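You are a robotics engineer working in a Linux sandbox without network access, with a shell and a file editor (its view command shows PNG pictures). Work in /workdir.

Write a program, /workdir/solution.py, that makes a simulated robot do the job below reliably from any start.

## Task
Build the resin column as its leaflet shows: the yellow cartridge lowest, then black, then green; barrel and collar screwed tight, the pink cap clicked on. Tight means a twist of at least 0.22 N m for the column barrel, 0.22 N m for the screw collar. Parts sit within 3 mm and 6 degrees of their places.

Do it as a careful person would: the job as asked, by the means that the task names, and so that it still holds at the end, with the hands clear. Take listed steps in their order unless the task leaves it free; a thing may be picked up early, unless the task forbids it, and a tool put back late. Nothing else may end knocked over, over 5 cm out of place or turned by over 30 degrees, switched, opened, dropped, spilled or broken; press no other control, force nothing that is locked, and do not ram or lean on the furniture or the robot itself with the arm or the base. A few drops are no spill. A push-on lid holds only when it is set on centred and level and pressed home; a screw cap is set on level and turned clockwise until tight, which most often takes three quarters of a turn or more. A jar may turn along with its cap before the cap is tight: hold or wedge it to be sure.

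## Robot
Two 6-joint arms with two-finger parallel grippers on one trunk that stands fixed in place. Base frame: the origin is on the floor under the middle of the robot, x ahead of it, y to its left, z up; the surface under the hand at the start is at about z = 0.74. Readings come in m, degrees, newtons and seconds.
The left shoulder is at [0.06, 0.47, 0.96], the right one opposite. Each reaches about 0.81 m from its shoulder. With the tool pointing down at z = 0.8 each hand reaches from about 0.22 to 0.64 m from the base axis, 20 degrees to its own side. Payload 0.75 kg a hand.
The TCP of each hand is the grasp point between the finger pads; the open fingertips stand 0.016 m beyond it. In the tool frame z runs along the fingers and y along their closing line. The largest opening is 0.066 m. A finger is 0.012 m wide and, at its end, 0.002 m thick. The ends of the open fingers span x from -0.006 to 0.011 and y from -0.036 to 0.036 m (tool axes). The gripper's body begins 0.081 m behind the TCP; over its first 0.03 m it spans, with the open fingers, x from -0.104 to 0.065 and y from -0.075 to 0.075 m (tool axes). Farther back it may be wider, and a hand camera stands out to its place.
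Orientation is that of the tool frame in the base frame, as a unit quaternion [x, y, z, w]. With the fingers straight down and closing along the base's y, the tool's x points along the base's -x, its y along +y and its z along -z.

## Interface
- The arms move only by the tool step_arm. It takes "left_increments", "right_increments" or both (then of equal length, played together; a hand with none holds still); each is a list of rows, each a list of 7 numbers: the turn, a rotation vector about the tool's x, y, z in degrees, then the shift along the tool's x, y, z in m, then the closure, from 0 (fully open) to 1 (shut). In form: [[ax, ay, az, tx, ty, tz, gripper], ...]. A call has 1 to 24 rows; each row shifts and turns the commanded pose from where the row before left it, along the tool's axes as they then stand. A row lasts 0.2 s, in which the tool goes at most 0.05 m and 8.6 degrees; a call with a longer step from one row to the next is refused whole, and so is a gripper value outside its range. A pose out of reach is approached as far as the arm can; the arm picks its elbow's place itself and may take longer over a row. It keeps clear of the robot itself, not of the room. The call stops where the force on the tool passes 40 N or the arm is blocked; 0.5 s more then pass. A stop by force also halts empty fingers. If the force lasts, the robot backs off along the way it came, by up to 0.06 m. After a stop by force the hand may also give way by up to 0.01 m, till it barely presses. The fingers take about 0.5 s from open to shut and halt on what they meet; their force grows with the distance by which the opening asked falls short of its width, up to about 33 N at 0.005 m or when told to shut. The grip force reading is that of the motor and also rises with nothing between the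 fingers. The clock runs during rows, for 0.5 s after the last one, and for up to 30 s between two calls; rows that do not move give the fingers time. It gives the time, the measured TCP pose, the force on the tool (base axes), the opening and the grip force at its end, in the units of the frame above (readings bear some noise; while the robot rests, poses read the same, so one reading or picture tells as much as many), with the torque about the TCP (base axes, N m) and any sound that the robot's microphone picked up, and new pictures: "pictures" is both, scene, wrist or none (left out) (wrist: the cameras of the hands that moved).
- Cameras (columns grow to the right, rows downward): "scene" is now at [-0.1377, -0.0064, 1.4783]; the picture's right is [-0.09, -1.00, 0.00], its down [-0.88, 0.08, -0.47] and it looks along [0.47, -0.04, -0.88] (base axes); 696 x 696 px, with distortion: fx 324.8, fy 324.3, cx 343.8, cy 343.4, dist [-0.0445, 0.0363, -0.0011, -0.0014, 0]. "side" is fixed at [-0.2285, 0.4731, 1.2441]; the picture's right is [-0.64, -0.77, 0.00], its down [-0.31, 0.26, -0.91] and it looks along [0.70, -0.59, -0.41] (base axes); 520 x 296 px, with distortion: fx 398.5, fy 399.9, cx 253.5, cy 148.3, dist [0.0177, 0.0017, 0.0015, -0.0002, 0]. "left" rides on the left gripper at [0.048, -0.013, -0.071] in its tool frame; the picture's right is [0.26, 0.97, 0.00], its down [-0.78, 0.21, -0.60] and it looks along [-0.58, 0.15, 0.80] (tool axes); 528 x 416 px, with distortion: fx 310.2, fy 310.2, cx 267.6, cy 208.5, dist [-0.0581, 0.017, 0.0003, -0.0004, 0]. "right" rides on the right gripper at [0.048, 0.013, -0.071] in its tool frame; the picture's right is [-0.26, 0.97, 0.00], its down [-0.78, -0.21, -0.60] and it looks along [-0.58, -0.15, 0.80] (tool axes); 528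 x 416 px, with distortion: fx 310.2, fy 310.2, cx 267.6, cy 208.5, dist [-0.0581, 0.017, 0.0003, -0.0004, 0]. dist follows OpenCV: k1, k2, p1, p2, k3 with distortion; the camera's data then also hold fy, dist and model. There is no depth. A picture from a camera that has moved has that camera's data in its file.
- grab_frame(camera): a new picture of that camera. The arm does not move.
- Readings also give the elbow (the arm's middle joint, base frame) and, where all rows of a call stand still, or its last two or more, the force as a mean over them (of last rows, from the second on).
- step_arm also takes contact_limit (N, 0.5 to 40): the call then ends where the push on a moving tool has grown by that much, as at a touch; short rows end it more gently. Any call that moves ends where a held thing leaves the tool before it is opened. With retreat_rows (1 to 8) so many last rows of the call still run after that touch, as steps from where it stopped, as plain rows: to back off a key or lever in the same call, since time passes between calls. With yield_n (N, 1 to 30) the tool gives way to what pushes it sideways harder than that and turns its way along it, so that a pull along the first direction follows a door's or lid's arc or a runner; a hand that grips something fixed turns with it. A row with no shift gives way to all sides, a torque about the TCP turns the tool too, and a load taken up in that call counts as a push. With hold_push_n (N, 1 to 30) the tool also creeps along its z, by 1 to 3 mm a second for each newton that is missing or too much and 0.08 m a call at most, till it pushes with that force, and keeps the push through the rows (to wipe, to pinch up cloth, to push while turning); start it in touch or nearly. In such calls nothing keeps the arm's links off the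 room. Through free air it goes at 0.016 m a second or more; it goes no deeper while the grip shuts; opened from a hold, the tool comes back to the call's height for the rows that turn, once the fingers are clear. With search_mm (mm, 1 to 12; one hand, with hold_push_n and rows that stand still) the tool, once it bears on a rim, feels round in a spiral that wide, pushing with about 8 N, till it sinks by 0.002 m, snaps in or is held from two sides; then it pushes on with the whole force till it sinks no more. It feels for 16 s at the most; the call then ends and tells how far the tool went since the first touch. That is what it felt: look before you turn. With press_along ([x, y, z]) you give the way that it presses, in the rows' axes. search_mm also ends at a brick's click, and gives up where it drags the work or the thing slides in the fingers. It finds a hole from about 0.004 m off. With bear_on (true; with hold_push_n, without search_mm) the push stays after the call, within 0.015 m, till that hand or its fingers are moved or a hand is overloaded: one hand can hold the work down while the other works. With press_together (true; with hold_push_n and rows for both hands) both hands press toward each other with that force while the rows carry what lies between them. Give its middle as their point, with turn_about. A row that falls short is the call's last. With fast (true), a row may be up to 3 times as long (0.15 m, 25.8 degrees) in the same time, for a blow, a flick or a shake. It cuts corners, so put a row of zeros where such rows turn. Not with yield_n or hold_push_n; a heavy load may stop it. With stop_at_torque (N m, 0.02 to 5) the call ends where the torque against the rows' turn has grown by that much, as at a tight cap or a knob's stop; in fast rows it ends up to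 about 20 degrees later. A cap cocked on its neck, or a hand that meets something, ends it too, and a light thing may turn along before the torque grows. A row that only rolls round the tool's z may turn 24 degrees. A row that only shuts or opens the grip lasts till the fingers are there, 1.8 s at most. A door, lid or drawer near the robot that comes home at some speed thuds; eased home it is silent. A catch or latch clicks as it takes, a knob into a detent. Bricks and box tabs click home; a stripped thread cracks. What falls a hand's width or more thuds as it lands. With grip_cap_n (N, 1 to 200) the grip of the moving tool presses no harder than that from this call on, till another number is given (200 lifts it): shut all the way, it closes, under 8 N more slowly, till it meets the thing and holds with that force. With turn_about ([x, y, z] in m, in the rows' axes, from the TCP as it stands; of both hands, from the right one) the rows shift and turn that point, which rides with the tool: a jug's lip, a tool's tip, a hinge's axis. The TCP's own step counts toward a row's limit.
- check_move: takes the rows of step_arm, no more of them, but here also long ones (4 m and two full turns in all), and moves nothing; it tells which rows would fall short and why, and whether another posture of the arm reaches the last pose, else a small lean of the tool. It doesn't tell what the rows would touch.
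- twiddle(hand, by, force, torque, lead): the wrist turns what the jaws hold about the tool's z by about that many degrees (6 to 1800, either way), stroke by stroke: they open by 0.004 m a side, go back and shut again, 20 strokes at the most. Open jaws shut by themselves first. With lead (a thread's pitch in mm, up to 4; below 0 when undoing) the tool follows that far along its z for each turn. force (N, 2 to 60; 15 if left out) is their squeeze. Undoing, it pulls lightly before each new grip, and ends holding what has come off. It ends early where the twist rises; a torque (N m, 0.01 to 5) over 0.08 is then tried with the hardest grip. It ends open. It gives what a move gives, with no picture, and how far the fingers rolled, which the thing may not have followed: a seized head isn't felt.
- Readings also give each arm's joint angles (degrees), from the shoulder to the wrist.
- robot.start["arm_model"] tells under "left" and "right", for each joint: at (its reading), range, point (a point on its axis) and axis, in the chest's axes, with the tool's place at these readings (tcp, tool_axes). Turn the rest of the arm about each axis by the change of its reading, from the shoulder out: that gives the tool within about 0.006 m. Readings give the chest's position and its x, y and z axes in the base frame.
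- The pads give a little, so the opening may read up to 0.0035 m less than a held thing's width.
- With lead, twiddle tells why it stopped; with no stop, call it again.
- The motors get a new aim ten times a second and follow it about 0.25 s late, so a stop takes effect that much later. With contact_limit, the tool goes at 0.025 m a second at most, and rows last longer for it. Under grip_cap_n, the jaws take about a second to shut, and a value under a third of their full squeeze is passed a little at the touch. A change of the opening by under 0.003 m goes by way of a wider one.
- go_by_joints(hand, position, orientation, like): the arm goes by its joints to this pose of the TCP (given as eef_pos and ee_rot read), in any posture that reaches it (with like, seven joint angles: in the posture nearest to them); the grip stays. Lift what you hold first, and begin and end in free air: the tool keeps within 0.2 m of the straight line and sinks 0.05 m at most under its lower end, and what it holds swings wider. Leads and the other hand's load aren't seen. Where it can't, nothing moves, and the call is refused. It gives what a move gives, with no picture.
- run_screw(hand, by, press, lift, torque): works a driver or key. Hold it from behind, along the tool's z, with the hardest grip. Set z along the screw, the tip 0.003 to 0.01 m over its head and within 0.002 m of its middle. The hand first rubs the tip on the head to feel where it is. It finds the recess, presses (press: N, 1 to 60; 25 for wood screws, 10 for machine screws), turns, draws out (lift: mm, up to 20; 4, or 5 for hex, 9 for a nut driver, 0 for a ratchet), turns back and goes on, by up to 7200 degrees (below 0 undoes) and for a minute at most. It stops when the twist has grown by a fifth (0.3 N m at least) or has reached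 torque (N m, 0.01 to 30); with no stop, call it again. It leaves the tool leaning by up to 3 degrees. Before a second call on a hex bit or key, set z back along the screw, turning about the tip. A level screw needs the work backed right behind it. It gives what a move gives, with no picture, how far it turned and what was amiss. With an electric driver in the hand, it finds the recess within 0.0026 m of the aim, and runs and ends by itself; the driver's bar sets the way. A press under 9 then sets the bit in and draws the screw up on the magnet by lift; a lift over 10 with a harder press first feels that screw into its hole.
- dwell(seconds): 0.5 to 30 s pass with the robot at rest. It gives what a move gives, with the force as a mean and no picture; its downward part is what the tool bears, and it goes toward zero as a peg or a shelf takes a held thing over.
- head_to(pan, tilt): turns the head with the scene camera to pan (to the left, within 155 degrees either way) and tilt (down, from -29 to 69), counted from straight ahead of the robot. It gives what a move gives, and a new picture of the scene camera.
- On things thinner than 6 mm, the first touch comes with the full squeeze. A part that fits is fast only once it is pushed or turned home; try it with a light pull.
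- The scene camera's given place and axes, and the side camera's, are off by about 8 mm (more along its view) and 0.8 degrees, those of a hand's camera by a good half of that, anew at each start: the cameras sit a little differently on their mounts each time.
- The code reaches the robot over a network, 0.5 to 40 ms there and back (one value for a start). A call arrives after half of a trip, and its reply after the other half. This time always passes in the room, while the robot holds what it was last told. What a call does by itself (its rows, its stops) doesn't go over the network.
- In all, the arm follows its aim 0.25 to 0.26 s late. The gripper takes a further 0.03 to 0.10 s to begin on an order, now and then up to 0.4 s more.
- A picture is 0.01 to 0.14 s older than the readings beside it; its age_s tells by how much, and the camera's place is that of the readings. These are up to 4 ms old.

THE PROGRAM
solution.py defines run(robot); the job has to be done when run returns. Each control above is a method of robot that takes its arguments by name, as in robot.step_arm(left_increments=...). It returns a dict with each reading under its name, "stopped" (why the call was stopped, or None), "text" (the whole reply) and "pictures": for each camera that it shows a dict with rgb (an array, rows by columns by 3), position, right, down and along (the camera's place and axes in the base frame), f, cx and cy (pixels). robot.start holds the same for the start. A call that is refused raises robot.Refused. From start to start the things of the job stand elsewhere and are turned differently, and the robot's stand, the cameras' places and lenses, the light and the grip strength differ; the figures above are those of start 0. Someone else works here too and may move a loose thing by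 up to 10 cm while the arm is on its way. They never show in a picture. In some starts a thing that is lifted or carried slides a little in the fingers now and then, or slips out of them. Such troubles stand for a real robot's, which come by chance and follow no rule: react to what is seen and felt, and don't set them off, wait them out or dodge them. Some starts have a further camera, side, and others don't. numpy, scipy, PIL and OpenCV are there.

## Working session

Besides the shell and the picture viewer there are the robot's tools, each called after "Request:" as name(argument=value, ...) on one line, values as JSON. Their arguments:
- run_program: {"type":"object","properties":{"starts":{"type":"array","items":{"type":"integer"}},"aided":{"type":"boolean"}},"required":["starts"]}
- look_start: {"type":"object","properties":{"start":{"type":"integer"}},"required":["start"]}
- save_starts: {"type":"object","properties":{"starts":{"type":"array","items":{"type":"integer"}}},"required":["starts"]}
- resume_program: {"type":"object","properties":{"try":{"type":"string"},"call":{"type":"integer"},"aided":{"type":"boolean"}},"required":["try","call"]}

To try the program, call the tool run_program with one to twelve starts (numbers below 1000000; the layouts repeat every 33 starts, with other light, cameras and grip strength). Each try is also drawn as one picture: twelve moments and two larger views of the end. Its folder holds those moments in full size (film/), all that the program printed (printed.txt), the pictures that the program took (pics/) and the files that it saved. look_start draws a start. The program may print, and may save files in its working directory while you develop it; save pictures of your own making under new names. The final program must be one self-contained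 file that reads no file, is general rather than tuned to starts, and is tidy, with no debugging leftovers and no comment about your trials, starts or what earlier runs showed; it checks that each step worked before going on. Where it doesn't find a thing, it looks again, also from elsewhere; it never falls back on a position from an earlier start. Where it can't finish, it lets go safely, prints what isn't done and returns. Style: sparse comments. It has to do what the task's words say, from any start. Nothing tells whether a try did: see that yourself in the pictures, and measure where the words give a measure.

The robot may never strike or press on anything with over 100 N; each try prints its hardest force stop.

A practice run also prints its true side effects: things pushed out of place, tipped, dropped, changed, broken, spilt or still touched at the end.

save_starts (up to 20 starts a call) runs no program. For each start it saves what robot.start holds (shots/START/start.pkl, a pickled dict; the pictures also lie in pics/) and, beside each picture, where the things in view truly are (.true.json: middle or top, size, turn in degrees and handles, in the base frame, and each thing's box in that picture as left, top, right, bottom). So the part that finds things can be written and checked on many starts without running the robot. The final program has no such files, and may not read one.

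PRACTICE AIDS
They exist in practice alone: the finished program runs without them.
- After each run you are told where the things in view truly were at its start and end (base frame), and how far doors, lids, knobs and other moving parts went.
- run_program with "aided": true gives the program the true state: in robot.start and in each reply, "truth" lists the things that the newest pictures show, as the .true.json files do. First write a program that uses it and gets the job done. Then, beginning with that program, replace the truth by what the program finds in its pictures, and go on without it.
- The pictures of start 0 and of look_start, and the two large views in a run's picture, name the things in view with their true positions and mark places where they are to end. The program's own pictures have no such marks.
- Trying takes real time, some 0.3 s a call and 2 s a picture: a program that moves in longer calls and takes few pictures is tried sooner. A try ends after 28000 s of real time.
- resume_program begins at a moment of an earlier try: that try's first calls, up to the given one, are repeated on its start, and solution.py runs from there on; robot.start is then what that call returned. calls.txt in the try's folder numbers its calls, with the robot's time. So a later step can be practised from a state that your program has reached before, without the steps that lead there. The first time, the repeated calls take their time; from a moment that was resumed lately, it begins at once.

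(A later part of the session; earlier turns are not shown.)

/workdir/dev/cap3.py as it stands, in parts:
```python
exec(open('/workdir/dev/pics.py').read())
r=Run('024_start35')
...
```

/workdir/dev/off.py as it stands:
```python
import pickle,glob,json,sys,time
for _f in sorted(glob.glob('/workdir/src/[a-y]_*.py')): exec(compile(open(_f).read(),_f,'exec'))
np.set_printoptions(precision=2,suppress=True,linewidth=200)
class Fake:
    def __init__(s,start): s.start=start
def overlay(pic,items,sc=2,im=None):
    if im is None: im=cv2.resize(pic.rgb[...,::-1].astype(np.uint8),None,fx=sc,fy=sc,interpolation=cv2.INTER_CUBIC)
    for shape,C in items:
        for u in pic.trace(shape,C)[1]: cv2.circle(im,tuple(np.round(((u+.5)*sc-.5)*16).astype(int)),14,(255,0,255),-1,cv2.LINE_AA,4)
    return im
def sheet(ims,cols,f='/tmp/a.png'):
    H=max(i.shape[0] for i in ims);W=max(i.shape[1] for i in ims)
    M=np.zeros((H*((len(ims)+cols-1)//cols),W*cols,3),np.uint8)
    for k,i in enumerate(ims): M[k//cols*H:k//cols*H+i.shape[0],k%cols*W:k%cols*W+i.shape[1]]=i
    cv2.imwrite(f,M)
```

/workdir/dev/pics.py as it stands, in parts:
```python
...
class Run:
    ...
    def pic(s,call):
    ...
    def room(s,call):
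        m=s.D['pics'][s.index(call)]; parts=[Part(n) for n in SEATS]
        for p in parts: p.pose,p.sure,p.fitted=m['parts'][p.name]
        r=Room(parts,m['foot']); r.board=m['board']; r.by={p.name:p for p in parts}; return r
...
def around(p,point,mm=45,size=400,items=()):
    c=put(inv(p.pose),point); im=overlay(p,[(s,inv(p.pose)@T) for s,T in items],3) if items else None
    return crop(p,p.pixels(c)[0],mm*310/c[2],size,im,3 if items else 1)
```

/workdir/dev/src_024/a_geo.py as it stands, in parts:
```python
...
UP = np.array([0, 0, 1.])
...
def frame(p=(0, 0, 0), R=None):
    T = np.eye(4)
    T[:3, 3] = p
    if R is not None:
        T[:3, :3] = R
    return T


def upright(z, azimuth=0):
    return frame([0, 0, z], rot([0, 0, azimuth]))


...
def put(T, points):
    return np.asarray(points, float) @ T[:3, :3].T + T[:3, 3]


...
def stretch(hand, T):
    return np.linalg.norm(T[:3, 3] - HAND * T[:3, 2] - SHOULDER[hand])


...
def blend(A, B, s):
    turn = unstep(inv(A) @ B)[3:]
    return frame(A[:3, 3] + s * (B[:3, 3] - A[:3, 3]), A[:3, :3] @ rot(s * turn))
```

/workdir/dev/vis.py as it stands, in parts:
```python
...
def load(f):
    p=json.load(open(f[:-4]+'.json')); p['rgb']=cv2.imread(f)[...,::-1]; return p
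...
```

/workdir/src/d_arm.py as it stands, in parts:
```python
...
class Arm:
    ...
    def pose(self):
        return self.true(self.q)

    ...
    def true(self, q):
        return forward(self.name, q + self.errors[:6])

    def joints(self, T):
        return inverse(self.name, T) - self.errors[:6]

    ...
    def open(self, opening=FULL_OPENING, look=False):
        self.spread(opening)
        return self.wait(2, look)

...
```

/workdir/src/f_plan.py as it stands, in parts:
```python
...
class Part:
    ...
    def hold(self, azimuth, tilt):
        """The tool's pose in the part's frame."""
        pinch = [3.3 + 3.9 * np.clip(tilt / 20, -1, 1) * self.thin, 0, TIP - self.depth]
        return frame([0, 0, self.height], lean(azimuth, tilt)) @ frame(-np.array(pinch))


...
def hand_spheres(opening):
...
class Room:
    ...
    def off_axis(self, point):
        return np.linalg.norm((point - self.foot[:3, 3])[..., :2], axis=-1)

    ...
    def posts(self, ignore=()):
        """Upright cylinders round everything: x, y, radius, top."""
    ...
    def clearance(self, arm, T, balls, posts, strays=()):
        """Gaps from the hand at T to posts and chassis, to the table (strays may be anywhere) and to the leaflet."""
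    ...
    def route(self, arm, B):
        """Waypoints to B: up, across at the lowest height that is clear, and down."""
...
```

View /tmp/a.png

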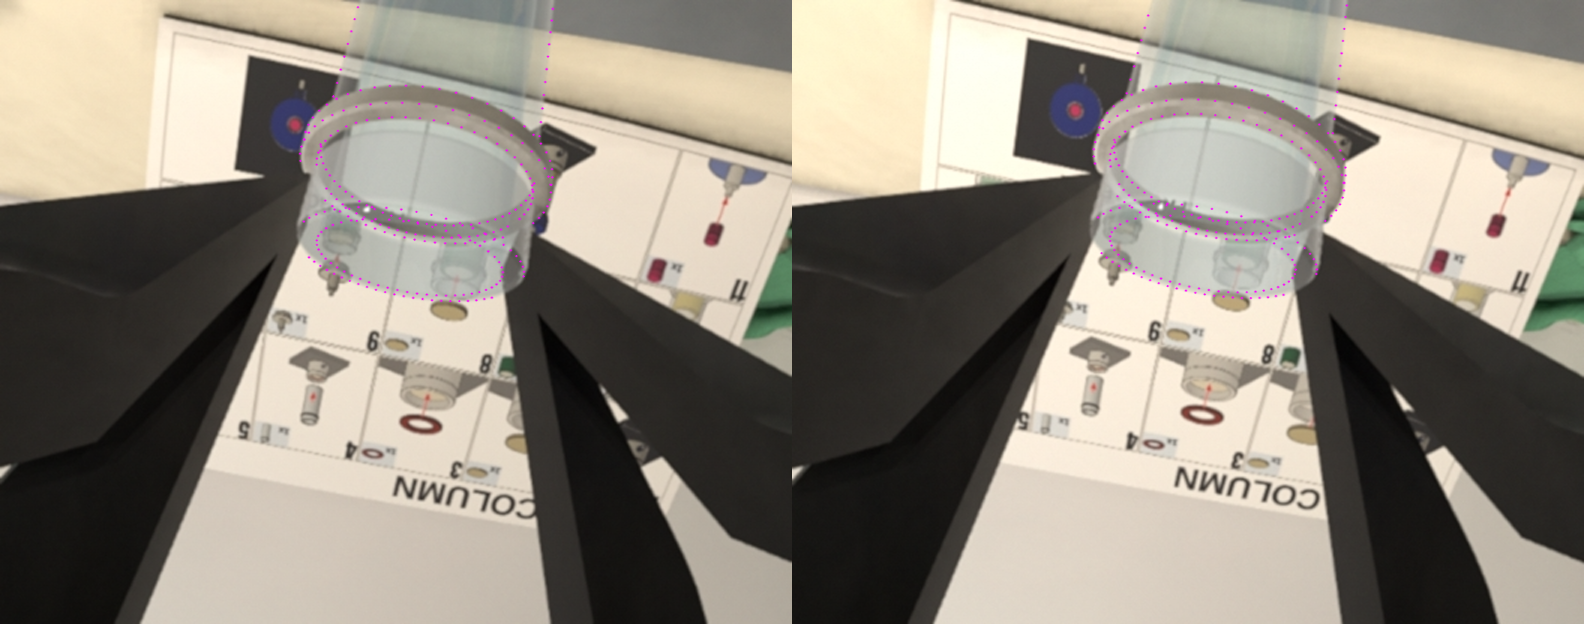

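```bash
cd /workdir && for s in 4 11 12 20 25; do echo == $s; awk '/PLAN column barrel/{f=1} /PLAN yellow/{f=0} f' data/027_start$s/log.txt | grep -v "shut\|seen\|REPLY" | cut -c1-200 | grep "PLAN\|align\|hover\|result\|inspect\|column \[\|SETB\|firm"; done
```

```text
== 4
[86 277] PLAN column barrel  left cost 89 tilt 30 az -45 turn -10 sweep 80 none
[96 302] align [0.78 0.46 0.01] 0.56
[114 323] hover 59 [-1.54  0.74 58.64  1.06 -0.14]
[114 323] firm -50.45 25
[160 447] result (np.float64(0.22953423260371775), np.float64(4.337742950391923)) False
[168 458] result (np.float64(0.23518845800904062), np.float64(2.429854827878408)) False
[175 467] result (np.float64(0.239291593953607), np.float64(2.9956326561494495)) False
[182 477] result (np.float64(0.34540817030690407), np.float64(2.04357684118271)) False
[185 482] column [0.   0.   0.28 0.01 0.01 0.  ] [468.69 -24.95 749.2 ] T[467, -27, 778] t0 z[748, 807] y-90.0 @185
[185 482] inspect column barrel [-0.1  0.1 53.5] tilt 0.2 54:0.51 56:0.34 60:0.33 T[467, -27, 855] t0 z[801, 908] y110.0 @185
== 11
[99 342] PLAN column barrel  left cost 90 tilt 30 az -60 turn -4 sweep 80 none
[106 364] align [ 0.32 -0.13 -0.  ] 0.69
[125 386] hover 59 [-0.78 -0.35 59.83  1.19  0.18]
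[125 386] firm -43.62 20
[173 499] SETBACK the column barrel is not in the fingers
[176 506] column [0.   0.   0.05 0.01 0.   0.  ] [523.71  27.82 746.15] T[518, 22, 777] t0 z[748, 806] y-90.0 @176
[176 506] inspect column barrel [-0.   0.1 53.3] tilt 0.2 53:0.54 56:0.34 59:0.30 T[518, 22, 855] t0 z[802, 908] y149.0 @176
[176 506] PLAN column barrel  left cost 81 tilt 35 az -45 turn -4 sweep 80 none
[184 520] firm -43.64 20
[199 547] result (np.float64(0.3543145254022057), np.float64(0.619598083615408)) False
[202 553] column [-1.49  0.97  0.11  0.01  0.   -0.12] [523.71  27.82 746.15] T[516, 23, 777] t0 z[748, 807] y-90.0 @202
[202 553] inspect column barrel [-0.1  0.1 53.1] tilt 0.1 53:0.53 56:0.35 59:0.29 T[516, 23, 854] t0 z[801, 907] y53.0 @202
== 12
[78 264] PLAN column barrel  left cost 47 tilt 10 az -30 turn 10 sweep 110 none
[86 280] align [0.23 0.53 0.08] 0.82
[98 294] hover 59 [-0.4   0.15 57.85 -0.69  1.14]
[98 294] firm -40.47 0
[131 393] result (np.float64(0.2956214935045453), np.float64(3.1178985253375204)) False
[138 402] result (np.float64(0.2991371281099288), np.float64(1.5090068086206712)) False
[145 412] result (np.float64(0.4219629368295019), np.float64(1.3886578101897977)) False
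[148 418] column [ 0.12  0.34  0.11  0.01  0.   -0.13] [472.94 117.71 748.87] T[470, 120, 777] t0 z[748, 806] y-90.0 @148
[148 418] inspect column barrel [-0.1 -0.  53.2] tilt 0.3 53:0.51 56:0.38 59:0.34 T[470, 120, 854] t0 z[801, 907] y105.0 @148
== 20
[112 355] PLAN column barrel  right cost 63 tilt 30 az 60 turn 97 sweep 100 none
[119 376] align [1.2  0.42 0.02] 0.64
[141 401] hover 59 [ 0.42 -0.08 58.85 -0.85  0.34]
[141 401] firm 47.08 15
[191 518] result (np.float64(0.2524338475109742), np.float64(2.3408007992933393)) False
[205 535] result (np.float64(0.2809856274339506), np.float64(1.9554336603222184)) False
[212 544] result (np.float64(0.24950332446609108), np.float64(2.340131543933823)) False
[220 554] result (np.float64(0.3267803078450545), np.float64(0.6121400141200698)) False
[223 560] column [ 1.1   0.7   0.16 -0.01  0.   -0.52] [473.64 -25.26 748.13] T[471, -29, 778] t0 z[749, 807] y-90.0 @223
[223 560] inspect column barrel [-0.5 -0.2 53.6] tilt 0.2 54:0.51 56:0.40 59:0.35 T[471, -29, 855] t0 z[801, 908] y47.0 @223
== 25
[85 266] PLAN column barrel  left cost 63 tilt 25 az -30 turn 9 sweep 100 none
[94 285] align [-0.01 -0.17 -0.02] 0.81
[130 326] hover 59 [-0.37 -2.19 59.97  1.31  0.77]
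[130 326] firm -40.81 15
[178 443] result (np.float64(0.3539464668222701), np.float64(1.2125941938808003)) False
[181 448] column [0.   0.   0.07 0.01 0.   0.  ] [516.2   76.26 748.07] T[517, 72, 777] t0 z[748, 806] y-90.0 @181
[181 448] inspect column barrel [-0.   0.1 53.2] tilt 0.2 53:0.55 56:0.38 59:0.34 T[517, 72, 854] t0 z[801, 907] y44.0 @181
```

```bash
cd /workdir && awk '/PLAN column barrel/{f=1} /PLAN yellow/{f=0} f' data/027_start12/log.txt | grep -v "shut\|seen\|REPLY\|settle" | cut -c1-200 | head -60
```

```text
[78 264] PLAN column barrel  left cost 47 tilt 10 az -30 turn 10 sweep 110 none
[84 275] gauge [ 0.55 -0.58 -0.06 -0.43 -0.27  0.  ] 0.59/0.59 z 20.1 open 39.1 T[542, 262, 822] t0 z[769, 875] y88.0 @84
[85 279] gauge [-0.77 -0.23  0.12 -0.09  0.36 -0.  ] 0.56/0.56 z 72.2 open 39.1 T[468, 118, 874] t1 z[820, 927] y127.0 @85
[86 280] gauge [-1.27  0.08  0.25  0.08  0.72 -0.  ] 0.56/0.57 z 63.2 open 39.1 T[471, 120, 864] t0 z[811, 918] y127.0 @86
[86 280] align [0.23 0.53 0.08] 0.82
[98 294] gauge [-0.13 -0.07 -0.07 -0.05  0.02  0.  ] 0.59/0.59 z 57.8 open 39.1 T[469, 121, 859] t1 z[806, 913] y128.0 @98
[98 294] hover 59 [-0.4   0.15 57.85 -0.69  1.14]
[98 294] firm -40.47 0
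[100 300] stroke 110 [-0.64 -0.21 55.8   0.09  0.11] F[-2.5, 1.4, -2.8] M[-0.06, -0.2, -0.03] roll 0.06 open 39.1 next 11.25
[104 314] stroke 220 [-1.29  0.52 55.39  0.09 -0.16] F[2.0, -1.8, 2.0] M[0.0, 0.13, 0.0] roll -0.02 open 39.4 next 11.25
[108 328] stroke 330 [-1.18 -0.74 55.25 -0.09 -0.07] F[-4.4, 3.1, -0.7] M[-0.14, -0.15, 0.03] roll -0.01 open 39.2 next 11.25
[112 342] stroke 440 [-1.02  0.04 53.54  0.12 -0.05] F[-4.2, 1.9, 0.1] M[-0.12, -0.26, 0.04] roll -0.01 open 39.1 next 11.25
[116 355] stroke 550 [-1.17 -0.34 54.84  0.09  0.04] F[-1.6, 0.8, -0.1] M[-0.03, -0.03, 0.02] roll -0.02 open 39.2 next 11.25
[120 369] stroke 660 [-0.39 -0.93 52.93 -0.08 -0.05] F[-1.5, -0.5, 0.4] M[0.0, -0.01, 0.02] roll -0.02 open 39.4 next 11.25
[124 382] stroke 745 [-1.53  0.32 53.02  0.18 -0.16] F[-1.3, 1.2, 0.6] M[0.03, 0.15, 0.05] roll -0.07 open 39.6 next 33
[127 388]   strain [-0.15 -0.12 52.62  0.03  0.11] gave 0.24 F[5.7, -4.5, 11.3] M[-0.05, 0.35, 0.22] roll -0.20 open 38.5
[128 390]   strain [ 0.37 -0.52 52.89 -0.32  0.24] gave 1.17 F[-3.7, 4.1, 5.1] M[-0.18, -0.26, 0.25] roll -0.27 open 38.5
[129 391]   strain [ 0.79 -0.78 52.6  -0.52  0.44] gave 0.85 F[6.9, -6.3, 11.9] M[-0.02, 0.35, 0.3] roll -0.29 open 38.5
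[130 392]   strain [ 1.2  -1.14 52.61 -0.71  0.64] gave 0.85 F[7.5, -6.7, 12.9] M[0.04, 0.32, 0.31] roll -0.30 open 38.5
[131 393]   strain [ 1.2  -1.34 52.91 -0.71  0.64] gave 0.00 F[-2.3, 1.6, -0.5] M[0.13, -0.33, 0.06] roll -0.07 open 38.5
[131 393] result (np.float64(0.2956214935045453), np.float64(3.1178985253375204)) False
[131 393] stroke 745 [ 1.2  -1.34 52.91 -0.71  0.64] F[-2.3, 1.6, -0.5] M[0.13, -0.33, 0.06] roll -0.07 open 38.5 next 33
[134 398]   strain [ 0.01 -0.17 52.99 -0.11  0.04] gave 0.10 F[6.4, -5.2, 13.2] M[0.07, 0.31, 0.25] roll -0.23 open 38.5
[135 399]   strain [ 0.21 -0.52 53.29 -0.3   0.23] gave 0.60 F[-3.6, 2.6, 5.1] M[-0.18, -0.32, 0.3] roll -0.32 open 38.5
[136 400]   strain [ 0.44 -0.59 52.98 -0.42  0.28] gave 0.46 F[7.3, -6.0, 12.3] M[0.06, 0.33, 0.39] roll -0.37 open 38.5
[137 402]   strain [ 0.51 -0.97 53.2  -0.5   0.43] gave 0.35 F[-3.9, 3.1, 5.0] M[-0.24, -0.26, 0.28] roll -0.30 open 38.5
[138 402]   strain [ 0.17 -0.51 52.99 -0.32  0.24] gave 0.16 F[-2.0, 2.9, -0.1] M[-0.05, -0.32, 0.01] roll -0.03 open 38.5
[138 402] result (np.float64(0.2991371281099288), np.float64(1.5090068086206712)) False
[138 402] stroke 745 [ 0.17 -0.51 52.99 -0.32  0.24] F[-2.0, 2.9, -0.1] M[-0.05, -0.32, 0.01] roll -0.03 open 38.5 next 33
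[141 407]   strain [ 0.7  -0.45 53.   -0.19  0.19] gave 0.34 F[0.2, -0.4, 5.9] M[-0.05, -0.3, 0.3] roll -0.32 open 38.3
[142 409]   strain [ 0.87 -0.63 53.01 -0.27  0.34] gave 0.35 F[-0.5, -0.7, 6.5] M[-0.13, -0.24, 0.35] roll -0.36 open 38.3
[143 410]   strain [ 1.13 -0.79 52.9  -0.39  0.38] gave 0.50 F[5.3, -4.7, 10.3] M[0.23, -0.04, 0.39] roll -0.38 open 38.3
[144 411]   strain [ 1.4  -1.05 53.   -0.57  0.57] gave 0.19 F[-3.1, 1.7, 6.2] M[-0.07, -0.24, 0.41] roll -0.42 open 38.3
[145 412]   strain [ 1.36 -0.83 52.88 -0.6   0.46] gave 0.00 F[-1.7, 2.6, 0.0] M[-0.1, -0.25, 0.01] roll -0.02 open 38.3
[145 412] result (np.float64(0.4219629368295019), np.float64(1.3886578101897977)) False
[145 412] let go column barrel
[148 418] column [ 0.12  0.34  0.11  0.01  0.   -0.13] [472.94 117.71 748.87] T[470, 120, 777] t0 z[748, 806] y-90.0 @148
[148 418] inspect column barrel [-0.1 -0.  53.2] tilt 0.3 53:0.51 56:0.38 59:0.34 T[470, 120, 854] t0 z[801, 907] y105.0 @148
[148 418] place column barrel [472.9 117.7 854.9] tilt 0.0 T[470, 120, 854] t0 z[801, 907] y105.0 @148
```

```bash
cd /workdir && awk '/PLAN column barrel/{f=1} /PLAN yellow/{f=0} f' data/027_start11/log.txt | grep -v "seen\|REPLY" | cut -c1-170 | sed -n 8,75p
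```

```text
[117 377] settle False [ 0.02 -0.03 -1.85]
[118 378] gauge [ 0.02  0.68 -0.07  0.38 -0.02  0.  ] 0.57/0.57 z 57.1 open 38.6 T[520, 20, 858] t0 z[805, 912] y72.0 @118
[124 385] settle True [0.56 0.44 0.73]
[125 386] gauge [-0.34 -0.13  0.21 -0.08  0.02  0.  ] 0.59/0.59 z 59.8 open 38.5 T[521, 19, 862] t1 z[808, 915] y74.0 @125
[125 386] hover 59 [-0.78 -0.35 59.83  1.19  0.18]
[125 386] firm -43.62 20
[126 387] shut 11.25 [0.7  0.2  1.31] open 39.0
[127 390] stroke 80 [ 0.09  0.91 56.19 -0.21 -0.32] F[2.8, -1.6, -0.5] M[0.13, -0.06, -0.08] roll 0.10 open 38.9 next 11.25
[129 397] settle True [ 0.07  0.27 -0.99]
[130 398] shut 11.25 [-0.5   0.2  -0.21] open 39.4
[131 402] stroke 160 [-0.47  0.77 56.2  -0.24 -0.07] F[-9.2, 5.5, -1.3] M[-0.26, -0.24, 0.08] roll 0.04 open 39.6 next 11.25
[134 410] settle True [-0.63 -0.29  0.44]
[135 411] shut 11.25 [-0.42  0.8  -3.39] open 39.3
[136 415] stroke 240 [-0.29  1.37 52.74 -0.03 -0.44] F[-10.4, 8.5, -6.6] M[-0.09, -0.28, 0.11] roll 0.04 open 39.3 next 11.25
[147 432] settle False [-1.6  -1.16 -3.24]
[148 433] shut 11.25 [1.87 1.92 0.2 ] open 39.2
[149 437] stroke 320 [ 0.06 -0.86 55.47 -0.24 -0.08] F[7.0, -4.5, 4.2] M[0.17, -0.03, 0.01] roll 0.01 open 39.2 next 11.25
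[151 444] settle True [-0.5  -0.21  1.85]
[152 446] shut 11.25 [0.98 1.31 0.21] open 39.7
[153 450] stroke 400 [-1.16 -0.46 54.75 -0.32 -0.47] F[-10.8, 5.3, -4.6] M[-0.34, -0.14, 0.07] roll -0.00 open 39.5 next 11.25
[155 456] settle True [-1.09 -0.46 -0.47]
[156 458] shut 11.25 [ 1.16  1.91 -1.9 ] open 39.5
[157 462] stroke 480 [-0.8  -1.37 52.55 -0.45 -0.06] F[-4.9, 3.0, 0.1] M[-0.2, -0.16, 0.02] roll 0.05 open 39.5 next 11.25
[160 469] settle True [-0.61 -1.31  1.52]
[161 471] shut 11.25 [ 0.85  2.71 -4.49] open 39.6
[162 475] stroke 560 [-1.24 -0.14 50.07 -0.16 -0.43] F[-7.9, 5.5, -1.1] M[-0.19, -0.3, 0.09] roll 0.07 open 39.6 next 11.25
[167 485] settle True [ 0.38  0.3  -0.89]
[168 486] shut 11.25 [ 0.88  1.11 -1.3 ] open 39.4
[169 490] stroke 640 [-2.58 -1.38 51.95 -0.05 -0.35] F[-5.8, 2.7, -3.5] M[0.0, -0.14, 0.04] roll 0.03 open 38.8 next 11.25
[172 498] settle True [-0.91  0.25 -1.13]
[173 499] shut 11.25 [-0.14  1.6  -4.09] open 45.2
[173 499] SETBACK the column barrel is not in the fingers
[173 499] let go column barrel
[176 506] column [0.   0.   0.05 0.01 0.   0.  ] [523.71  27.82 746.15] T[518, 22, 777] t0 z[748, 806] y-90.0 @176
[176 506] inspect column barrel [-0.   0.1 53.3] tilt 0.2 53:0.54 56:0.34 59:0.30 T[518, 22, 855] t0 z[802, 908] y149.0 @176
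[176 506] place column barrel [523.7  27.9 852.5] tilt 0.0 T[518, 22, 855] t0 z[802, 908] y149.0 @176
[176 506] PLAN column barrel  left cost 81 tilt 35 az -45 turn -4 sweep 80 none
[183 518] settle True [-0.66 -0.32 -0.32]
[184 520] shut 20 [ 0.29  0.1  -1.4 ] open 39.0
[184 520] firm -43.64 20
[185 521] shut 11.25 [0.  0.  0.1] open 39.3
[186 524] stroke 720 [-0.33  1.2  51.88 -0.35 -0.58] F[-4.7, 2.3, -0.4] M[-0.02, -0.11, 0.04] roll 0.03 open 39.3 next 11.25
[189 532] settle True [-0.6  -0.88  0.94]
[190 534] shut 11.25 [1.78 0.91 1.39] open 39.6
[191 536] stroke 750 [ 1.31 -1.47 53.62  0.08  0.67] F[1.7, -2.0, 1.5] M[0.07, 0.01, 0.17] roll -0.11 open 39.2 next 33
[193 540] settle True [-0.94  0.17 -1.86]
[194 541] shut 33 [ 0.09  0.3  -1.29] open 38.9
[195 542]   strain [ 0.03  0.7  51.6  -0.08 -0.15] gave 0.25 F[-3.3, 3.8, 5.8] M[-0.38, -0.07, 0.15] roll -0.21 open 38.9
[196 544]   strain [ 0.05  0.63 51.7  -0.09 -0.17] gave 0.10 F[-6.4, 6.5, 4.7] M[-0.43, -0.04, 0.25] roll -0.33 open 38.9
[197 545]   strain [ 0.1   0.88 51.4  -0.12 -0.2 ] gave 0.25 F[7.3, -8.6, 10.9] M[-0.16, 0.43, 0.19] roll -0.32 open 38.9
[198 546]   strain [ 0.3   0.8  51.51 -0.23 -0.16] gave 0.01 F[3.5, -2.4, 8.6] M[-0.22, -0.03, 0.33] roll -0.35 open 38.9
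[199 547]   strain [-0.69  1.22 51.39 -0.03 -0.28] gave 0.19 F[1.6, -2.8, 4.1] M[-0.02, 0.41, -0.09] roll -0.02 open 38.9
[199 547] result (np.float64(0.3543145254022057), np.float64(0.619598083615408)) False
[199 547] let go column barrel
[202 553] column [-1.49  0.97  0.11  0.01  0.   -0.12] [523.71  27.82 746.15] T[516, 23, 777] t0 z[748, 807] y-90.0 @202
[202 553] inspect column barrel [-0.1  0.1 53.1] tilt 0.1 53:0.53 56:0.35 59:0.29 T[516, 23, 854] t0 z[801, 907] y53.0 @202
[202 553] place column barrel [523.7  27.8 852.2] tilt 0.0 T[516, 23, 854] t0 z[801, 907] y53.0 @202
```

```bash
cd /workdir && awk '/PLAN yellow/{f=1} /PLAN green/{f=0} f' data/027_start4/log.txt | cut -c1-230 | head -90; grep "place" data/027_start4/log.txt | head -12 | cut -c1-170
```

```text
[185 482] PLAN yellow cartridge  right cost 19 tilt 20 az 0 turn 47 sweep 0 none
[188 496] seen yellow cartridge 0.17 [ 291.1 -140.5  758. ] tilt 21.4 [-1.81 -2.01 -2.44] T[286, -140, 755] t0 z[740, 770] y-171.0 @188
[189 497] seen yellow cartridge 0.17 [ 290.4 -140.1  756.5] tilt 20.5 [-0.97  0.43 -1.6 ] T[286, -140, 755] t0 z[740, 770] y-171.0 @189
[190 500] settle True [ 0.07 -0.49 -0.95]
[191 502] shut 15 [-0.01  0.1  -0.3 ] open 30.3
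[192 504] gauge [  8.74  -0.51   1.3   -0.74 -19.56  -0.08] 0.24/0.73 z 14.5 open 30.3 T[286, -140, 778] t0 z[763, 793] y-171.0 @192
[192 504] SETBACK the yellow cartridge sits askew in the fingers
[192 504] PUT AWAY yellow cartridge
[195 512] let go yellow cartridge
[198 520] column [ 0.2  -0.04  0.32  0.04 -0.03 -0.1 ] [468.69 -24.95 749.2 ] T[467, -27, 778] t0 z[748, 807] y-90.0 @198
[198 520] LOCATE yellow cartridge
[203 543] closely yellow cartridge [334. -62. 765.] 0.59 [335.7 -61.2 764.6] tilt 0.5 T[335, -62, 764] t0 z[748, 779] y129.0 @203
[203 543] place yellow cartridge [335.6 -61.1 764.6] tilt 0.0 T[335, -62, 764] t0 z[748, 779] y129.0 @203
[203 543] PLAN yellow cartridge  right cost 14 tilt 20 az 90 turn 47 sweep 0 none
[204 549] seen yellow cartridge 0.63 [335.8 -61.3 764.4] tilt 0.1 [ 0.14 -0.18 -0.25] T[335, -62, 764] t0 z[748, 779] y129.0 @204
[205 552] seen yellow cartridge 0.62 [335.8 -61.3 764.6] tilt 0.2 [ 0.06 -0.    0.25] T[335, -62, 764] t0 z[748, 779] y129.0 @205
[206 554] settle True [-0.83 -0.33 -0.8 ]
[207 556] shut 15 [0.89 0.35 0.15] open 30.5
[208 557] gauge [-0.45 -0.26  0.08 -0.25  0.28  0.  ] 0.69/0.69 z 23.7 open 30.5 T[335, -62, 787] t0 z[772, 802] y129.0 @208
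[209 562] gauge [ 0.12  0.08 -0.15  0.2  -0.07 -0.  ] 0.76/0.76 z 175.7 open 30.5 T[467, -28, 939] t0 z[923, 954] y86.0 @209
[210 563] gauge [ 0.03 -0.04 -0.03 -0.06  0.01  0.  ] 0.74/0.74 z 164.6 open 30.5 T[467, -28, 927] t0 z[912, 942] y86.0 @210
[210 563] align [-0.34 -0.81  0.34] 0.6
[213 567] settle True [-0.12 -0.55  0.25]
[214 568] gauge [-0.02 -0.02  0.   -0.05  0.02  0.  ] 0.74/0.74 z 161.0 open 30.5 T[467, -28, 924] t0 z[909, 939] y86.0 @214
[214 568] hover 160.5 [ -0.12  -0.48 160.95  -0.     0.09]
[215 570] gauge [ 0.27 -0.06  0.   -0.19 -0.62 -0.  ] 0.75/0.75 z 154.6 open 30.5 T[467, -28, 918] t0 z[902, 933] y86.0 @215
[215 570] entered 159 [ -0.4   -0.38 154.62  -0.24  -0.12]
[218 575] sunk 142.89 [ -0.12   0.17 145.99   0.09   0.02] F[-6.2, -6.1, -1.6] M[0.12, -0.08, 0.03] roll -0.03 open 30.5
[218 575] let go yellow cartridge
[219 576]    REPLY heard: thud
[221 580] column [-0.2  -0.03  0.19  0.   -0.02  0.38] [468.69 -24.95 749.2 ] T[467, -27, 777] t0 z[748, 806] y-90.0 @221
[221 580] inspect yellow cartridge [-0.1 -0.2 53. ] tilt 0.3 53:0.30 53:0.22 58:0.11 61:0.10 65:0.07 71:0.06 71:0.06 73:0.05 81:0.05 80:0.04 84:0.03 87:0.04 87:0.04 92:0.03 95:0.02 99:0.02 101:0.02 105:0.01 107:0.01 111:0.01 114:0
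[221 580] place yellow cartridge [468.7 -24.9 817.2] tilt 0.0 T[467, -27, 816] t0 z[801, 831] y86.0 @221
[221 580] PLAN black cartridge  left cost 71 tilt -105 az -180 turn -180 sweep 0 [444.5  96.  765.2] tilt 90.0
[223 590] seen black cartridge 0.37 [272.5  54.5 756.5] tilt 90.3 [-1.19 -0.11 -1.34] T[272, 54, 756] t90 z[734, 778] y91.0 @223
[224 592] seen black cartridge 0.38 [272.5  54.4 756.6] tilt 90.1 [ 0.02 -0.09  0.12] T[272, 54, 756] t90 z[734, 778] y91.0 @224
[225 594] settle True [0.27 0.43 0.95]
[226 596] shut 15 [ 0.22 -0.3   0.2 ] open 30.5
[227 598] gauge [0.38 0.03 0.24 0.08 0.31 0.  ] 0.66/0.66 z -139.9 open 30.5 T[272, 55, 777] t90 z[755, 799] y91.0 @227
[229 606] gauge [ 0.07 -0.19 -0.16 -0.13 -0.5  -0.  ] 0.67/0.67 z 1.2 open 30.5 T[456, 105, 777] t90 z[754, 799] y-46.0 @229
[230 608] let go black cartridge
[232 611] place black cartridge [455.1 106.6 765.2] tilt 90.0 T[455, 104, 764] t90 z[742, 786] y-46.0 @232
[232 611] PLAN black cartridge  left cost 62 tilt 45 az 0 turn -70 sweep 0 none
[234 616] seen black cartridge 0.35 [455.5 106.9 764.6] tilt 90.4 [ 0.39  0.32 -0.53] T[455, 104, 764] t90 z[742, 786] y-46.0 @234
[236 622] seen black cartridge 0.33 [455.2 106.8 764.7] tilt 90.8 [-0.28 -0.07  0.21] T[455, 104, 764] t90 z[742, 786] y-46.0 @236
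[246 647]    REPLY stopped in row 3 (left hand): the force on the tool passed its limit at 42 N (the readings are from after the stop); the commanded pose is now the measured one
[247 648] SETBACK stopped in row 3 (left hand): the force on the tool passed its limit at 42 N (the readings are from after the stop); the commanded pose is now the measured one
[249 654] column [ 0.    0.    0.65  0.02 -0.01 -0.  ] [474.02 -20.23 749.2 ] T[473, -22, 778] t0 z[748, 807] y-96.0 @249
[249 654] PLAN black cartridge  left cost 93 tilt -45 az -180 turn 90 sweep 0 [515.1 107.2 749.2] tilt 0.0
[250 660] seen black cartridge 0.04 [443.2 104.2 764.6] tilt 89.2 [-11.88  -2.8   -0.46] T[450, 106, 764] t90 z[742, 786] y-29.0 @250
[250 660] SETBACK the black cartridge is not where it was
[251 666] column [ 0.11  0.04  0.54  0.04 -0.01 -0.7 ] [474.02 -20.23 749.2 ] T[473, -22, 778] t0 z[748, 807] y-96.0 @251
[251 666] LOCATE black cartridge
[256 691] closely black cartridge [450. 109. 765.] 0.25 [450.  107.7 765.6] tilt 90.3 T[450, 106, 764] t90 z[742, 786] y-29.0 @256
[256 691] place black cartridge [450.  107.7 765.6] tilt 90.3 T[450, 106, 764] t90 z[742, 786] y-29.0 @256
[256 691] PLAN black cartridge  left cost 69 tilt 105 az 0 turn 0 sweep 0 [326.2 -49.1 765.2] tilt 90.0
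[258 706] seen black cartridge 0.30 [450.1 107.2 765.1] tilt 89.2 [ 0.17 -0.59 -0.77] T[450, 106, 764] t90 z[742, 786] y-29.0 @258
[259 708] seen black cartridge 0.26 [450.2 107.2 765.7] tilt 89.0 [0.11 0.03 0.47] T[450, 106, 764] t90 z[742, 786] y-29.0 @259
[264 715] settle True [-0.94  0.96 -0.74]
[265 717] shut 15 [ 2.3  -0.59  1.03] open 30.6
[266 719] gauge [-0.32  0.43 -0.09  0.59 -0.1   0.  ] 0.57/0.57 z -27.1 open 30.6 T[451, 106, 786] t90 z[764, 808] y-30.0 @266
[267 724] gauge [ 0.38  0.03  0.25  0.32 -0.13  0.  ] 0.54/0.54 z 0.1 open 30.6 T[334, -60, 776] t89 z[754, 799] y45.0 @267
[268 726] let go black cartridge
[270 729] place black cartridge [336.8 -59.7 765.2] tilt 90.0 T[334, -60, 764] t90 z[742, 786] y45.0 @270
[270 729] PLAN black cartridge  right cost 65 tilt 45 az 0 turn 17 sweep 0 none
[273 740] seen black cartridge 0.32 [335.1 -59.2 764.4] tilt 90.6 [-1.71  0.55 -0.65] T[334, -60, 764] t90 z[742, 786] y45.0 @273
[274 743] seen black cartridge 0.35 [335.  -59.2 764.4] tilt 90.2 [-0.04 -0.02 -0.08] T[334, -60, 764] t90 z[742, 786] y45.0 @274
[285 756] settle False [-0.84 -1.12 -1.63]
[286 758] shut 15 [0.  0.  0.1] open 30.3
[287 760] gauge [-0.34 -0.21  0.01 -0.27  0.32  0.  ] 0.64/0.64 z 35.7 open 30.3 T[332, -63, 784] t90 z[762, 806] y45.0 @287
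[289 768] gauge [ 0.22 -0.11  0.02 -0.18 -0.4   0.  ] 0.73/0.73 z 173.1 open 30.3 T[473, -22, 936] t180 z[920, 951] y74.0 @289
[290 770] gauge [ 0.01 -0.    0.05 -0.04 -0.16  0.  ] 0.71/0.71 z 162.8 open 30.3 T[471, -22, 925] t180 z[910, 940] y74.0 @290
[290 770] align [-0.62 -0.63  0.17] 0.48
[295 776] settle True [-0.09 -0.76 -0.54]
[296 777] gauge [-0.04 -0.07 -0.01 -0.09  0.07 -0.  ] 0.71/0.71 z 160.0 open 30.3 T[473, -23, 922] t179 z[907, 938] y74.0 @296
[296 777] hover 160.5 [ -0.1   -0.82 159.95   0.51  -0.7 ]
[297 778] gauge [ 0.02  0.09  0.01  0.04 -0.03  0.  ] 0.70/0.70 z 155.1 open 30.3 T[472, -23, 918] t180 z[903, 933] y74.0 @297
[297 778] entered 159 [ -0.91  -0.19 155.13   0.4   -0.16]
[300 784] sunk 140.07 [  0.29   0.43 143.86  -0.1   -0.37] F[-1.6, -0.5, 2.4] M[-0.09, 0.06, -0.05] roll -0.01 open 30.3
[300 784] let go black cartridge
[303 790] column [ 0.29 -0.63  0.2   0.02 -0.   -0.96] [474.02 -20.23 749.2 ] T[473, -22, 778] t0 z[748, 807] y-96.0 @303
[303 790] inspect black cartridge [ 0.5  0.6 82.9] tilt 0.5 83:0.23 83:0.21 85:0.13 90:0.07 96:0.04 97:0.04 101:0.05 104:0.04 106:0.04 111:0.04 116:0.04 116:0.04 119:0.05 121:0.04 126:0.02 129:0.01 133:0.03 133:0.02 137:0.01 140:0
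[303 790] place black cartridge [474.  -20.2 847.2] tilt 0.0 T[473, -22, 846] t180 z[831, 861] y76.0 @303
[36 110] place seal ring [ 371.  -143.9  760.2] tilt 0.0 T[370, -145, 760] t0 z[758, 761] y-90.0 @36
[36 110] place screw collar [ 354.4 -216.3  759.2] tilt 0.0 T[353, -217, 758] t0 z[748, 768] y52.0 @36
[36 110] place green cartridge [ 548.5 -122.7  764.2] tilt 0.0 T[546, -124, 763] t0 z[748, 778] y-118.0 @36
[36 110] place luer cap [ 287.3 -214.   749.2] tilt 0.0 T[286, -214, 748] t0 z[740, 756] y25.0 @36
[36 110] place large frit [369.1  85.1 761.2] tilt 0.0 T[370, 85, 760] t0 z[758, 762] y-90.0 @36
[36 110] place small frit [368.1 170.4 760.7] tilt 0.0 T[370, 169, 761] t0 z[759, 763] y-90.0 @36
[36 110] place column head [375.    6.6 769.8] tilt 0.0 T[375, 6, 769] t0 z[748, 790] y91.0 @36
[39 140] place column barrel [562.3  93.9 802.9] tilt 0.0 T[562, 91, 801] t0 z[748, 855] y90.0 @39
[43 174] place yellow cartridge [ 293.  -138.7  760.5] tilt 21.2 T[292, -139, 759] t21 z[738, 780] y-163.0 @43
[47 200] place black cartridge [273.7  54.8 757.4] tilt 91.7 T[272, 54, 756] t90 z[734, 778] y91.0 @47
[64 240] place large frit [471.5 -28.2 797.2] tilt 0.0 T[470, -30, 796] t0 z[794, 798] y-102.0 @64
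[86 277] place seal ring [471.5 -28.2 800.7] tilt 0.0 T[470, -30, 800] t0 z[799, 802] y-88.0 @86
```

```bash
cd /workdir && cat > /tmp/t.py <<'E'
exec(open('/workdir/dev/pics.py').read())
R=Run('027_start4')
ims=[]
for c in (223,227,234,236,287,290):
    p=R.pic(c)
    ims.append(p.rgb[...,::-1].astype(np.uint8))
sheet(ims,3)
p=R.pic(236); room=R.room(236); part=room.by['black cartridge']; arm=p.arm
T=part.pose@part.hold(0,45)
print(T, arm.joints(T), stretch('left',T))
balls=hand_spheres(part.opening); posts=room.posts([part])
print(room.clearance(arm,T,balls,posts), room.clearance(arm,p.arm.true(p.q),balls,posts))
pts=put(T,balls[:,:3]); d=room.off_axis(pts)-balls[:,3]
for i in np.argsort(d)[:5]: print(balls[i],pts[i],d[i])
print(posts)
E
python /tmp/t.py; ls data/027_start4; grep -n "^2[34][0-9]" data/027_start4/calls.txt | cut -c1-250
```

```text
[[ -0.5   -0.71  -0.5  469.35]
 [ -0.5    0.71  -0.5  120.85]
 [  0.71   0.    -0.7  771.42]
 [  0.     0.     0.     1.  ]] [-27.84  75.5   39.94 -38.95  83.25 -60.75] 569.1828022036458
[np.float64(65.18549956979695), np.float64(5.437456123023935), np.float64(12.916452183225118)] [np.float64(46.59135765412306), np.float64(67.08037426746613), np.float64(125.7065921896148)]
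[  7.31 -25.17  15.65   1.07] [475.66  91.55 765.63] 115.64209201287115
[  7.45 -26.23  11.65   1.74] [478.36  92.75 768.53] 116.35568485669803
[  7.65 -27.82   5.65   2.75] [482.4   94.55 772.9 ] 117.53166271009606
[  3.19 -25.17  15.65   1.07] [477.71  93.6  762.69] 117.8273817646655
[  2.88 -26.23  11.65   1.74] [480.62  95.02 765.29] 118.82124243828741
[[ 468.69  -24.95   25.    807.2 ]
 [ 433.69  -25.39   12.    785.2 ]
 [ 468.69  -24.95   20.    799.2 ]
 [ 468.69  -24.95   20.    802.2 ]
 [ 468.69  -24.95   23.    908.2 ]
 [ 468.69  -24.95   16.    832.2 ]
 [ 548.52 -122.69   16.    779.2 ]
 [ 368.08  170.41   16.    762.73]
 [ 375.04    6.64   20.    790.32]
 [ 354.39 -216.32   25.    769.2 ]
 [ 287.33 -213.97    6.4   757.24]]
calls.txt
data.pkl
film
film.png
log.txt
pics
printed.txt
solution.py
230:230 607.8 s step_arm
231:231 608.9 s step_arm
232:232 610.9 s step_arm
233:233 614.9 s step_arm
234:234 615.7 s step_arm
235:235 618.7 s step_arm
236:236 622.1 s step_arm
237:237 624.3 s step_arm
238:238 629.7 s step_arm
239:239 635.0 s step_arm
240:240 639.9 s step_arm
241:241 643.1 s step_arm
242:242 643.8 s step_arm
243:243 644.5 s step_arm
244:244 645.5 s step_arm
245:245 646.2 s step_arm
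246:246 647.3 s step_arm
247:247 648.0 s go_by_joints
248:248 653.4 s step_arm
249:249 654.1 s step_arm
```

View /tmp/a.png

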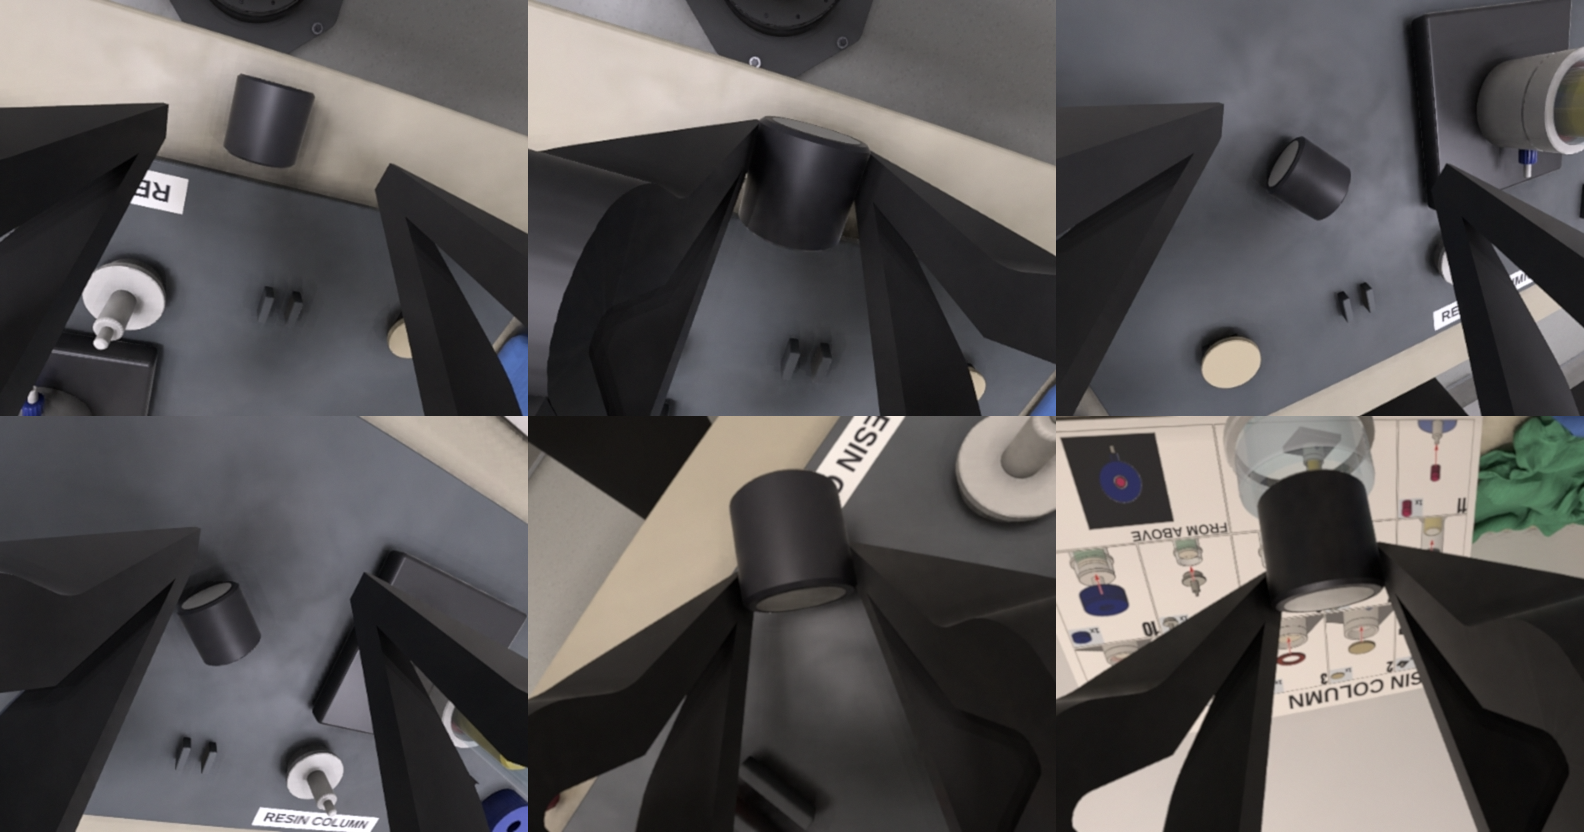

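```bash
cd /workdir && cat > /tmp/t.py <<'E'
exec(open('/workdir/dev/pics.py').read())
R=Run('027_start4')
for c in (221,223,224,227,229,234,236,249,250):
    p=R.pic(c); print(c,p.arm.name,p.q, p.arm.true(p.q)[:3,3], p.arm.true(p.q)[:3,2])
p=R.pic(229); room=R.room(234); part=room.by['black cartridge']; arm=p.arm
T=part.pose@part.hold(0,45)@upright(-45)
arm.held=None
arm.q=arm.joints(frame(25*UP)@arm.pose)
A=arm.pose
for B in room.route(arm,T):
    for s in np.linspace(0,1,12): print(arm.joints(blend(A,B,s)))
    A=B; print()
import pickle
S=pickle.load(open('/workdir/shots/0/start.pkl','rb'))
for j in S['arm_model']['left']['joints'] if 'joints' in S['arm_model']['left'] else S['arm_model']['left']: print(j)
E
python /tmp/t.py
```

```text
221 right [47.64 46.41 57.93  1.3  61.77  2.66] [433.33 -49.2  905.7 ] [ 0.18  0.19 -0.97]
223 left [-58.91  49.95  70.53  -8.54  65.75 -54.51] [281.84  56.45 813.66] [-0.23 -0.   -0.97]
224 left [-59.12  53.    71.39 -10.4   62.53 -53.64] [275.23  54.86 784.83] [-0.25 -0.01 -0.97]
227 left [-59.5   52.26  71.47 -10.4   63.51 -54.49] [271.33  54.62 791.08] [-0.26 -0.   -0.97]
229 left [-49.6   60.54  55.16  19.6   64.55  79.02] [456.21 108.81 790.94] [ 0.18  0.18 -0.97]
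234 left [-39.84  41.87  84.   -11.43  26.15 175.07] [468.99 119.95 839.22] [ 0.29 -0.38 -0.88]
236 left [-46.04  49.48  68.24  18.32  44.06 116.  ] [485.04 107.55 835.71] [ 0.34 -0.08 -0.94]
249 left [-52.83  53.87  40.13   3.7   70.01  -1.98] [435.24   7.57 930.04] [ 0.16 -0.2  -0.97]
250 left [-25.17  74.01  35.29 -37.8   89.68 117.09] [488.88 141.42 808.93] [-0.51 -0.5  -0.7 ]
[-49.6   58.22  54.46  19.26  67.44  79.91]
[-49.6   57.64  54.18  19.17  68.27  80.16]
[-49.6   57.07  53.87  19.09  69.12  80.41]
[-49.6   56.53  53.52  19.01  69.98  80.67]
[-49.6   56.    53.14  18.93  70.86  80.92]
[-49.6   55.5   52.71  18.86  71.75  81.18]
[-49.6   55.02  52.25  18.78  72.66  81.44]
[-49.6   54.56  51.74  18.71  73.59  81.7 ]
[-49.6   54.13  51.2   18.65  74.54  81.96]
[-49.6   53.71  50.61  18.59  75.5   82.23]
[-49.6   53.33  49.98  18.53  76.48  82.5 ]
[-49.6   52.97  49.31  18.48  77.48  82.77]

[-49.6   52.97  49.31  18.48  77.48  82.77]
[-48.61  60.61  35.31  16.83  91.37  71.17]
[-47.    72.09  13.73  14.36 108.39  60.07]
[-44.9   79.81  -0.16  10.37 120.83  46.91]
[-42.45  80.64  -0.16   4.07 125.14  31.3 ]
[-39.76  81.42  -0.16  -3.65 127.88  14.7 ]
[-36.96  82.13  -0.16 -12.18 128.8   -2.54]
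[-34.14  82.73  -0.16 -20.65 127.83 -19.78]
[-31.42  83.19  -0.16 -28.19 125.05 -36.39]
[-28.91  83.46  -0.16 -34.23 120.74 -52.03]
[-26.72  81.11   4.74 -37.68 113.35 -64.91]
[-24.99  67.48  31.92 -38.02  96.88 -69.4 ]

[-24.99  67.48  31.92 -38.02  96.88 -69.4 ]
[-24.99  67.95  32.55 -37.92  96.06 -68.67]
[-24.99  68.45  33.1  -37.83  95.28 -67.97]
[-24.99  69.    33.56 -37.75  94.52 -67.29]
[-24.99  69.58  33.96 -37.69  93.78 -66.65]
[-24.99  70.2   34.28 -37.63  93.07 -66.02]
[-24.99  70.86  34.53 -37.59  92.39 -65.42]
[-24.99  71.56  34.71 -37.55  91.73 -64.85]
[-24.99  72.28  34.82 -37.52  91.1  -64.29]
[-24.99  73.05  34.86 -37.5   90.49 -63.77]
[-24.99  73.84  34.83 -37.48  89.91 -63.26]
[-24.99  74.67  34.74 -37.47  89.35 -62.78]

at
range
point
axis
slides
tcp
tool_axes
```

```bash
cd /workdir && cat > /tmp/t.py <<'E'
exec(open('/workdir/dev/pics.py').read())
R=Run('027_start4')
ims=[]
for c in (204,205,208,227,229,236,258,259,273,274,287,290):
    p=R.pic(c); room=R.room(c); m=p.meta
    name='yellow cartridge' if c<220 else 'black cartridge'
    T=(p.arm.true(p.q)@m['grasp']) if m['held'] else room.by[name].pose
    im=around(p,put(T,[0,0,15]),28,380)
    cv2.putText(im,str(c),(5,20),0,.7,(0,255,255),2); ims.append(im)
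sheet(ims,4)
E
python /tmp/t.py; grep -h "cartridge T" data/022_start{4,17,22,23,30}/log.txt data/02[34]_start4/log.txt | tail -30 | cut -c1-120; python - <<'E'
import json,glob
for s in (0,4,17,22,23,30):
    for f in glob.glob(f'/workdir/shots/{s}/pics/*scene*.true.json'):
        d=json.load(open(f))
        for t in (d if isinstance(d,list) else d['things']):
            if 'cartridge' in t['name'] and (s==0 or t.get('tilt',0)>5): print(s,t)
E
```

```text
   yellow cartridge T[290, -139, 759] t19 z[738, 779] y-164.0 @227 
   black cartridge T[272, 54, 756] t90 z[734, 778] y91.0 @227 
   green cartridge T[546, -124, 763] t0 z[748, 778] y-118.0 @227 
   yellow cartridge T[468, -28, 817] t0 z[801, 832] y59.0 @491 
   black cartridge T[272, 54, 756] t90 z[734, 778] y91.0 @491 
   green cartridge T[545, -121, 763] t0 z[748, 778] y-118.0 @491 
0 {'name': 'resin cartridge', 'centre': [0.288, 0.133, 0.755], 'size': [0.032, 0.032, 0.03], 'yaw': -116.0, 'tilt': 0, 'foot_top_z': [0.74, 0.77], 'box': [263, 332, 278, 348]}
0 {'name': 'carbon cartridge', 'centre': [0.426, 0.178, 0.763], 'size': [0.032, 0.032, 0.03], 'yaw': -95.0, 'tilt': 0, 'foot_top_z': [0.748, 0.778], 'box': [247, 288, 261, 304]}
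0 {'name': 'guard cartridge', 'centre': [0.569, -0.084, 0.763], 'size': [0.032, 0.032, 0.03], 'yaw': -95.0, 'tilt': 0, 'foot_top_z': [0.748, 0.778], 'box': [340, 243, 350, 258]}
4 {'name': 'resin cartridge', 'centre': [0.292, -0.139, 0.759], 'size': [0.032, 0.032, 0.03], 'yaw': -163.0, 'tilt': 21, 'foot_top_z': [0.738, 0.78], 'box': [397, 333, 410, 347]}
4 {'name': 'carbon cartridge', 'centre': [0.272, 0.054, 0.756], 'size': [0.032, 0.032, 0.03], 'yaw': 91.0, 'tilt': 90, 'foot_top_z': [0.734, 0.778], 'box': [323, 337, 336, 353]}
17 {'name': 'carbon cartridge', 'centre': [0.28, 0.27, 0.756], 'size': [0.032, 0.032, 0.03], 'yaw': 90.0, 'tilt': 90, 'foot_top_z': [0.734, 0.778], 'box': [279, 375, 293, 389]}
22 {'name': 'guard cartridge', 'centre': [0.273, -0.163, 0.756], 'size': [0.032, 0.032, 0.03], 'yaw': -87.0, 'tilt': 90, 'foot_top_z': [0.737, 0.774], 'box': [419, 378, 434, 394]}
23 {'name': 'carbon cartridge', 'centre': [0.325, 0.22, 0.756], 'size': [0.032, 0.032, 0.03], 'yaw': -86.0, 'tilt': 90, 'foot_top_z': [0.737, 0.774], 'box': [343, 341, 358, 357]}
30 {'name': 'guard cartridge', 'centre': [0.276, 0.133, 0.756], 'size': [0.032, 0.032, 0.03], 'yaw': 82.0, 'tilt': 90, 'foot_top_z': [0.737, 0.774], 'box': [331, 427, 348, 445]}
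```

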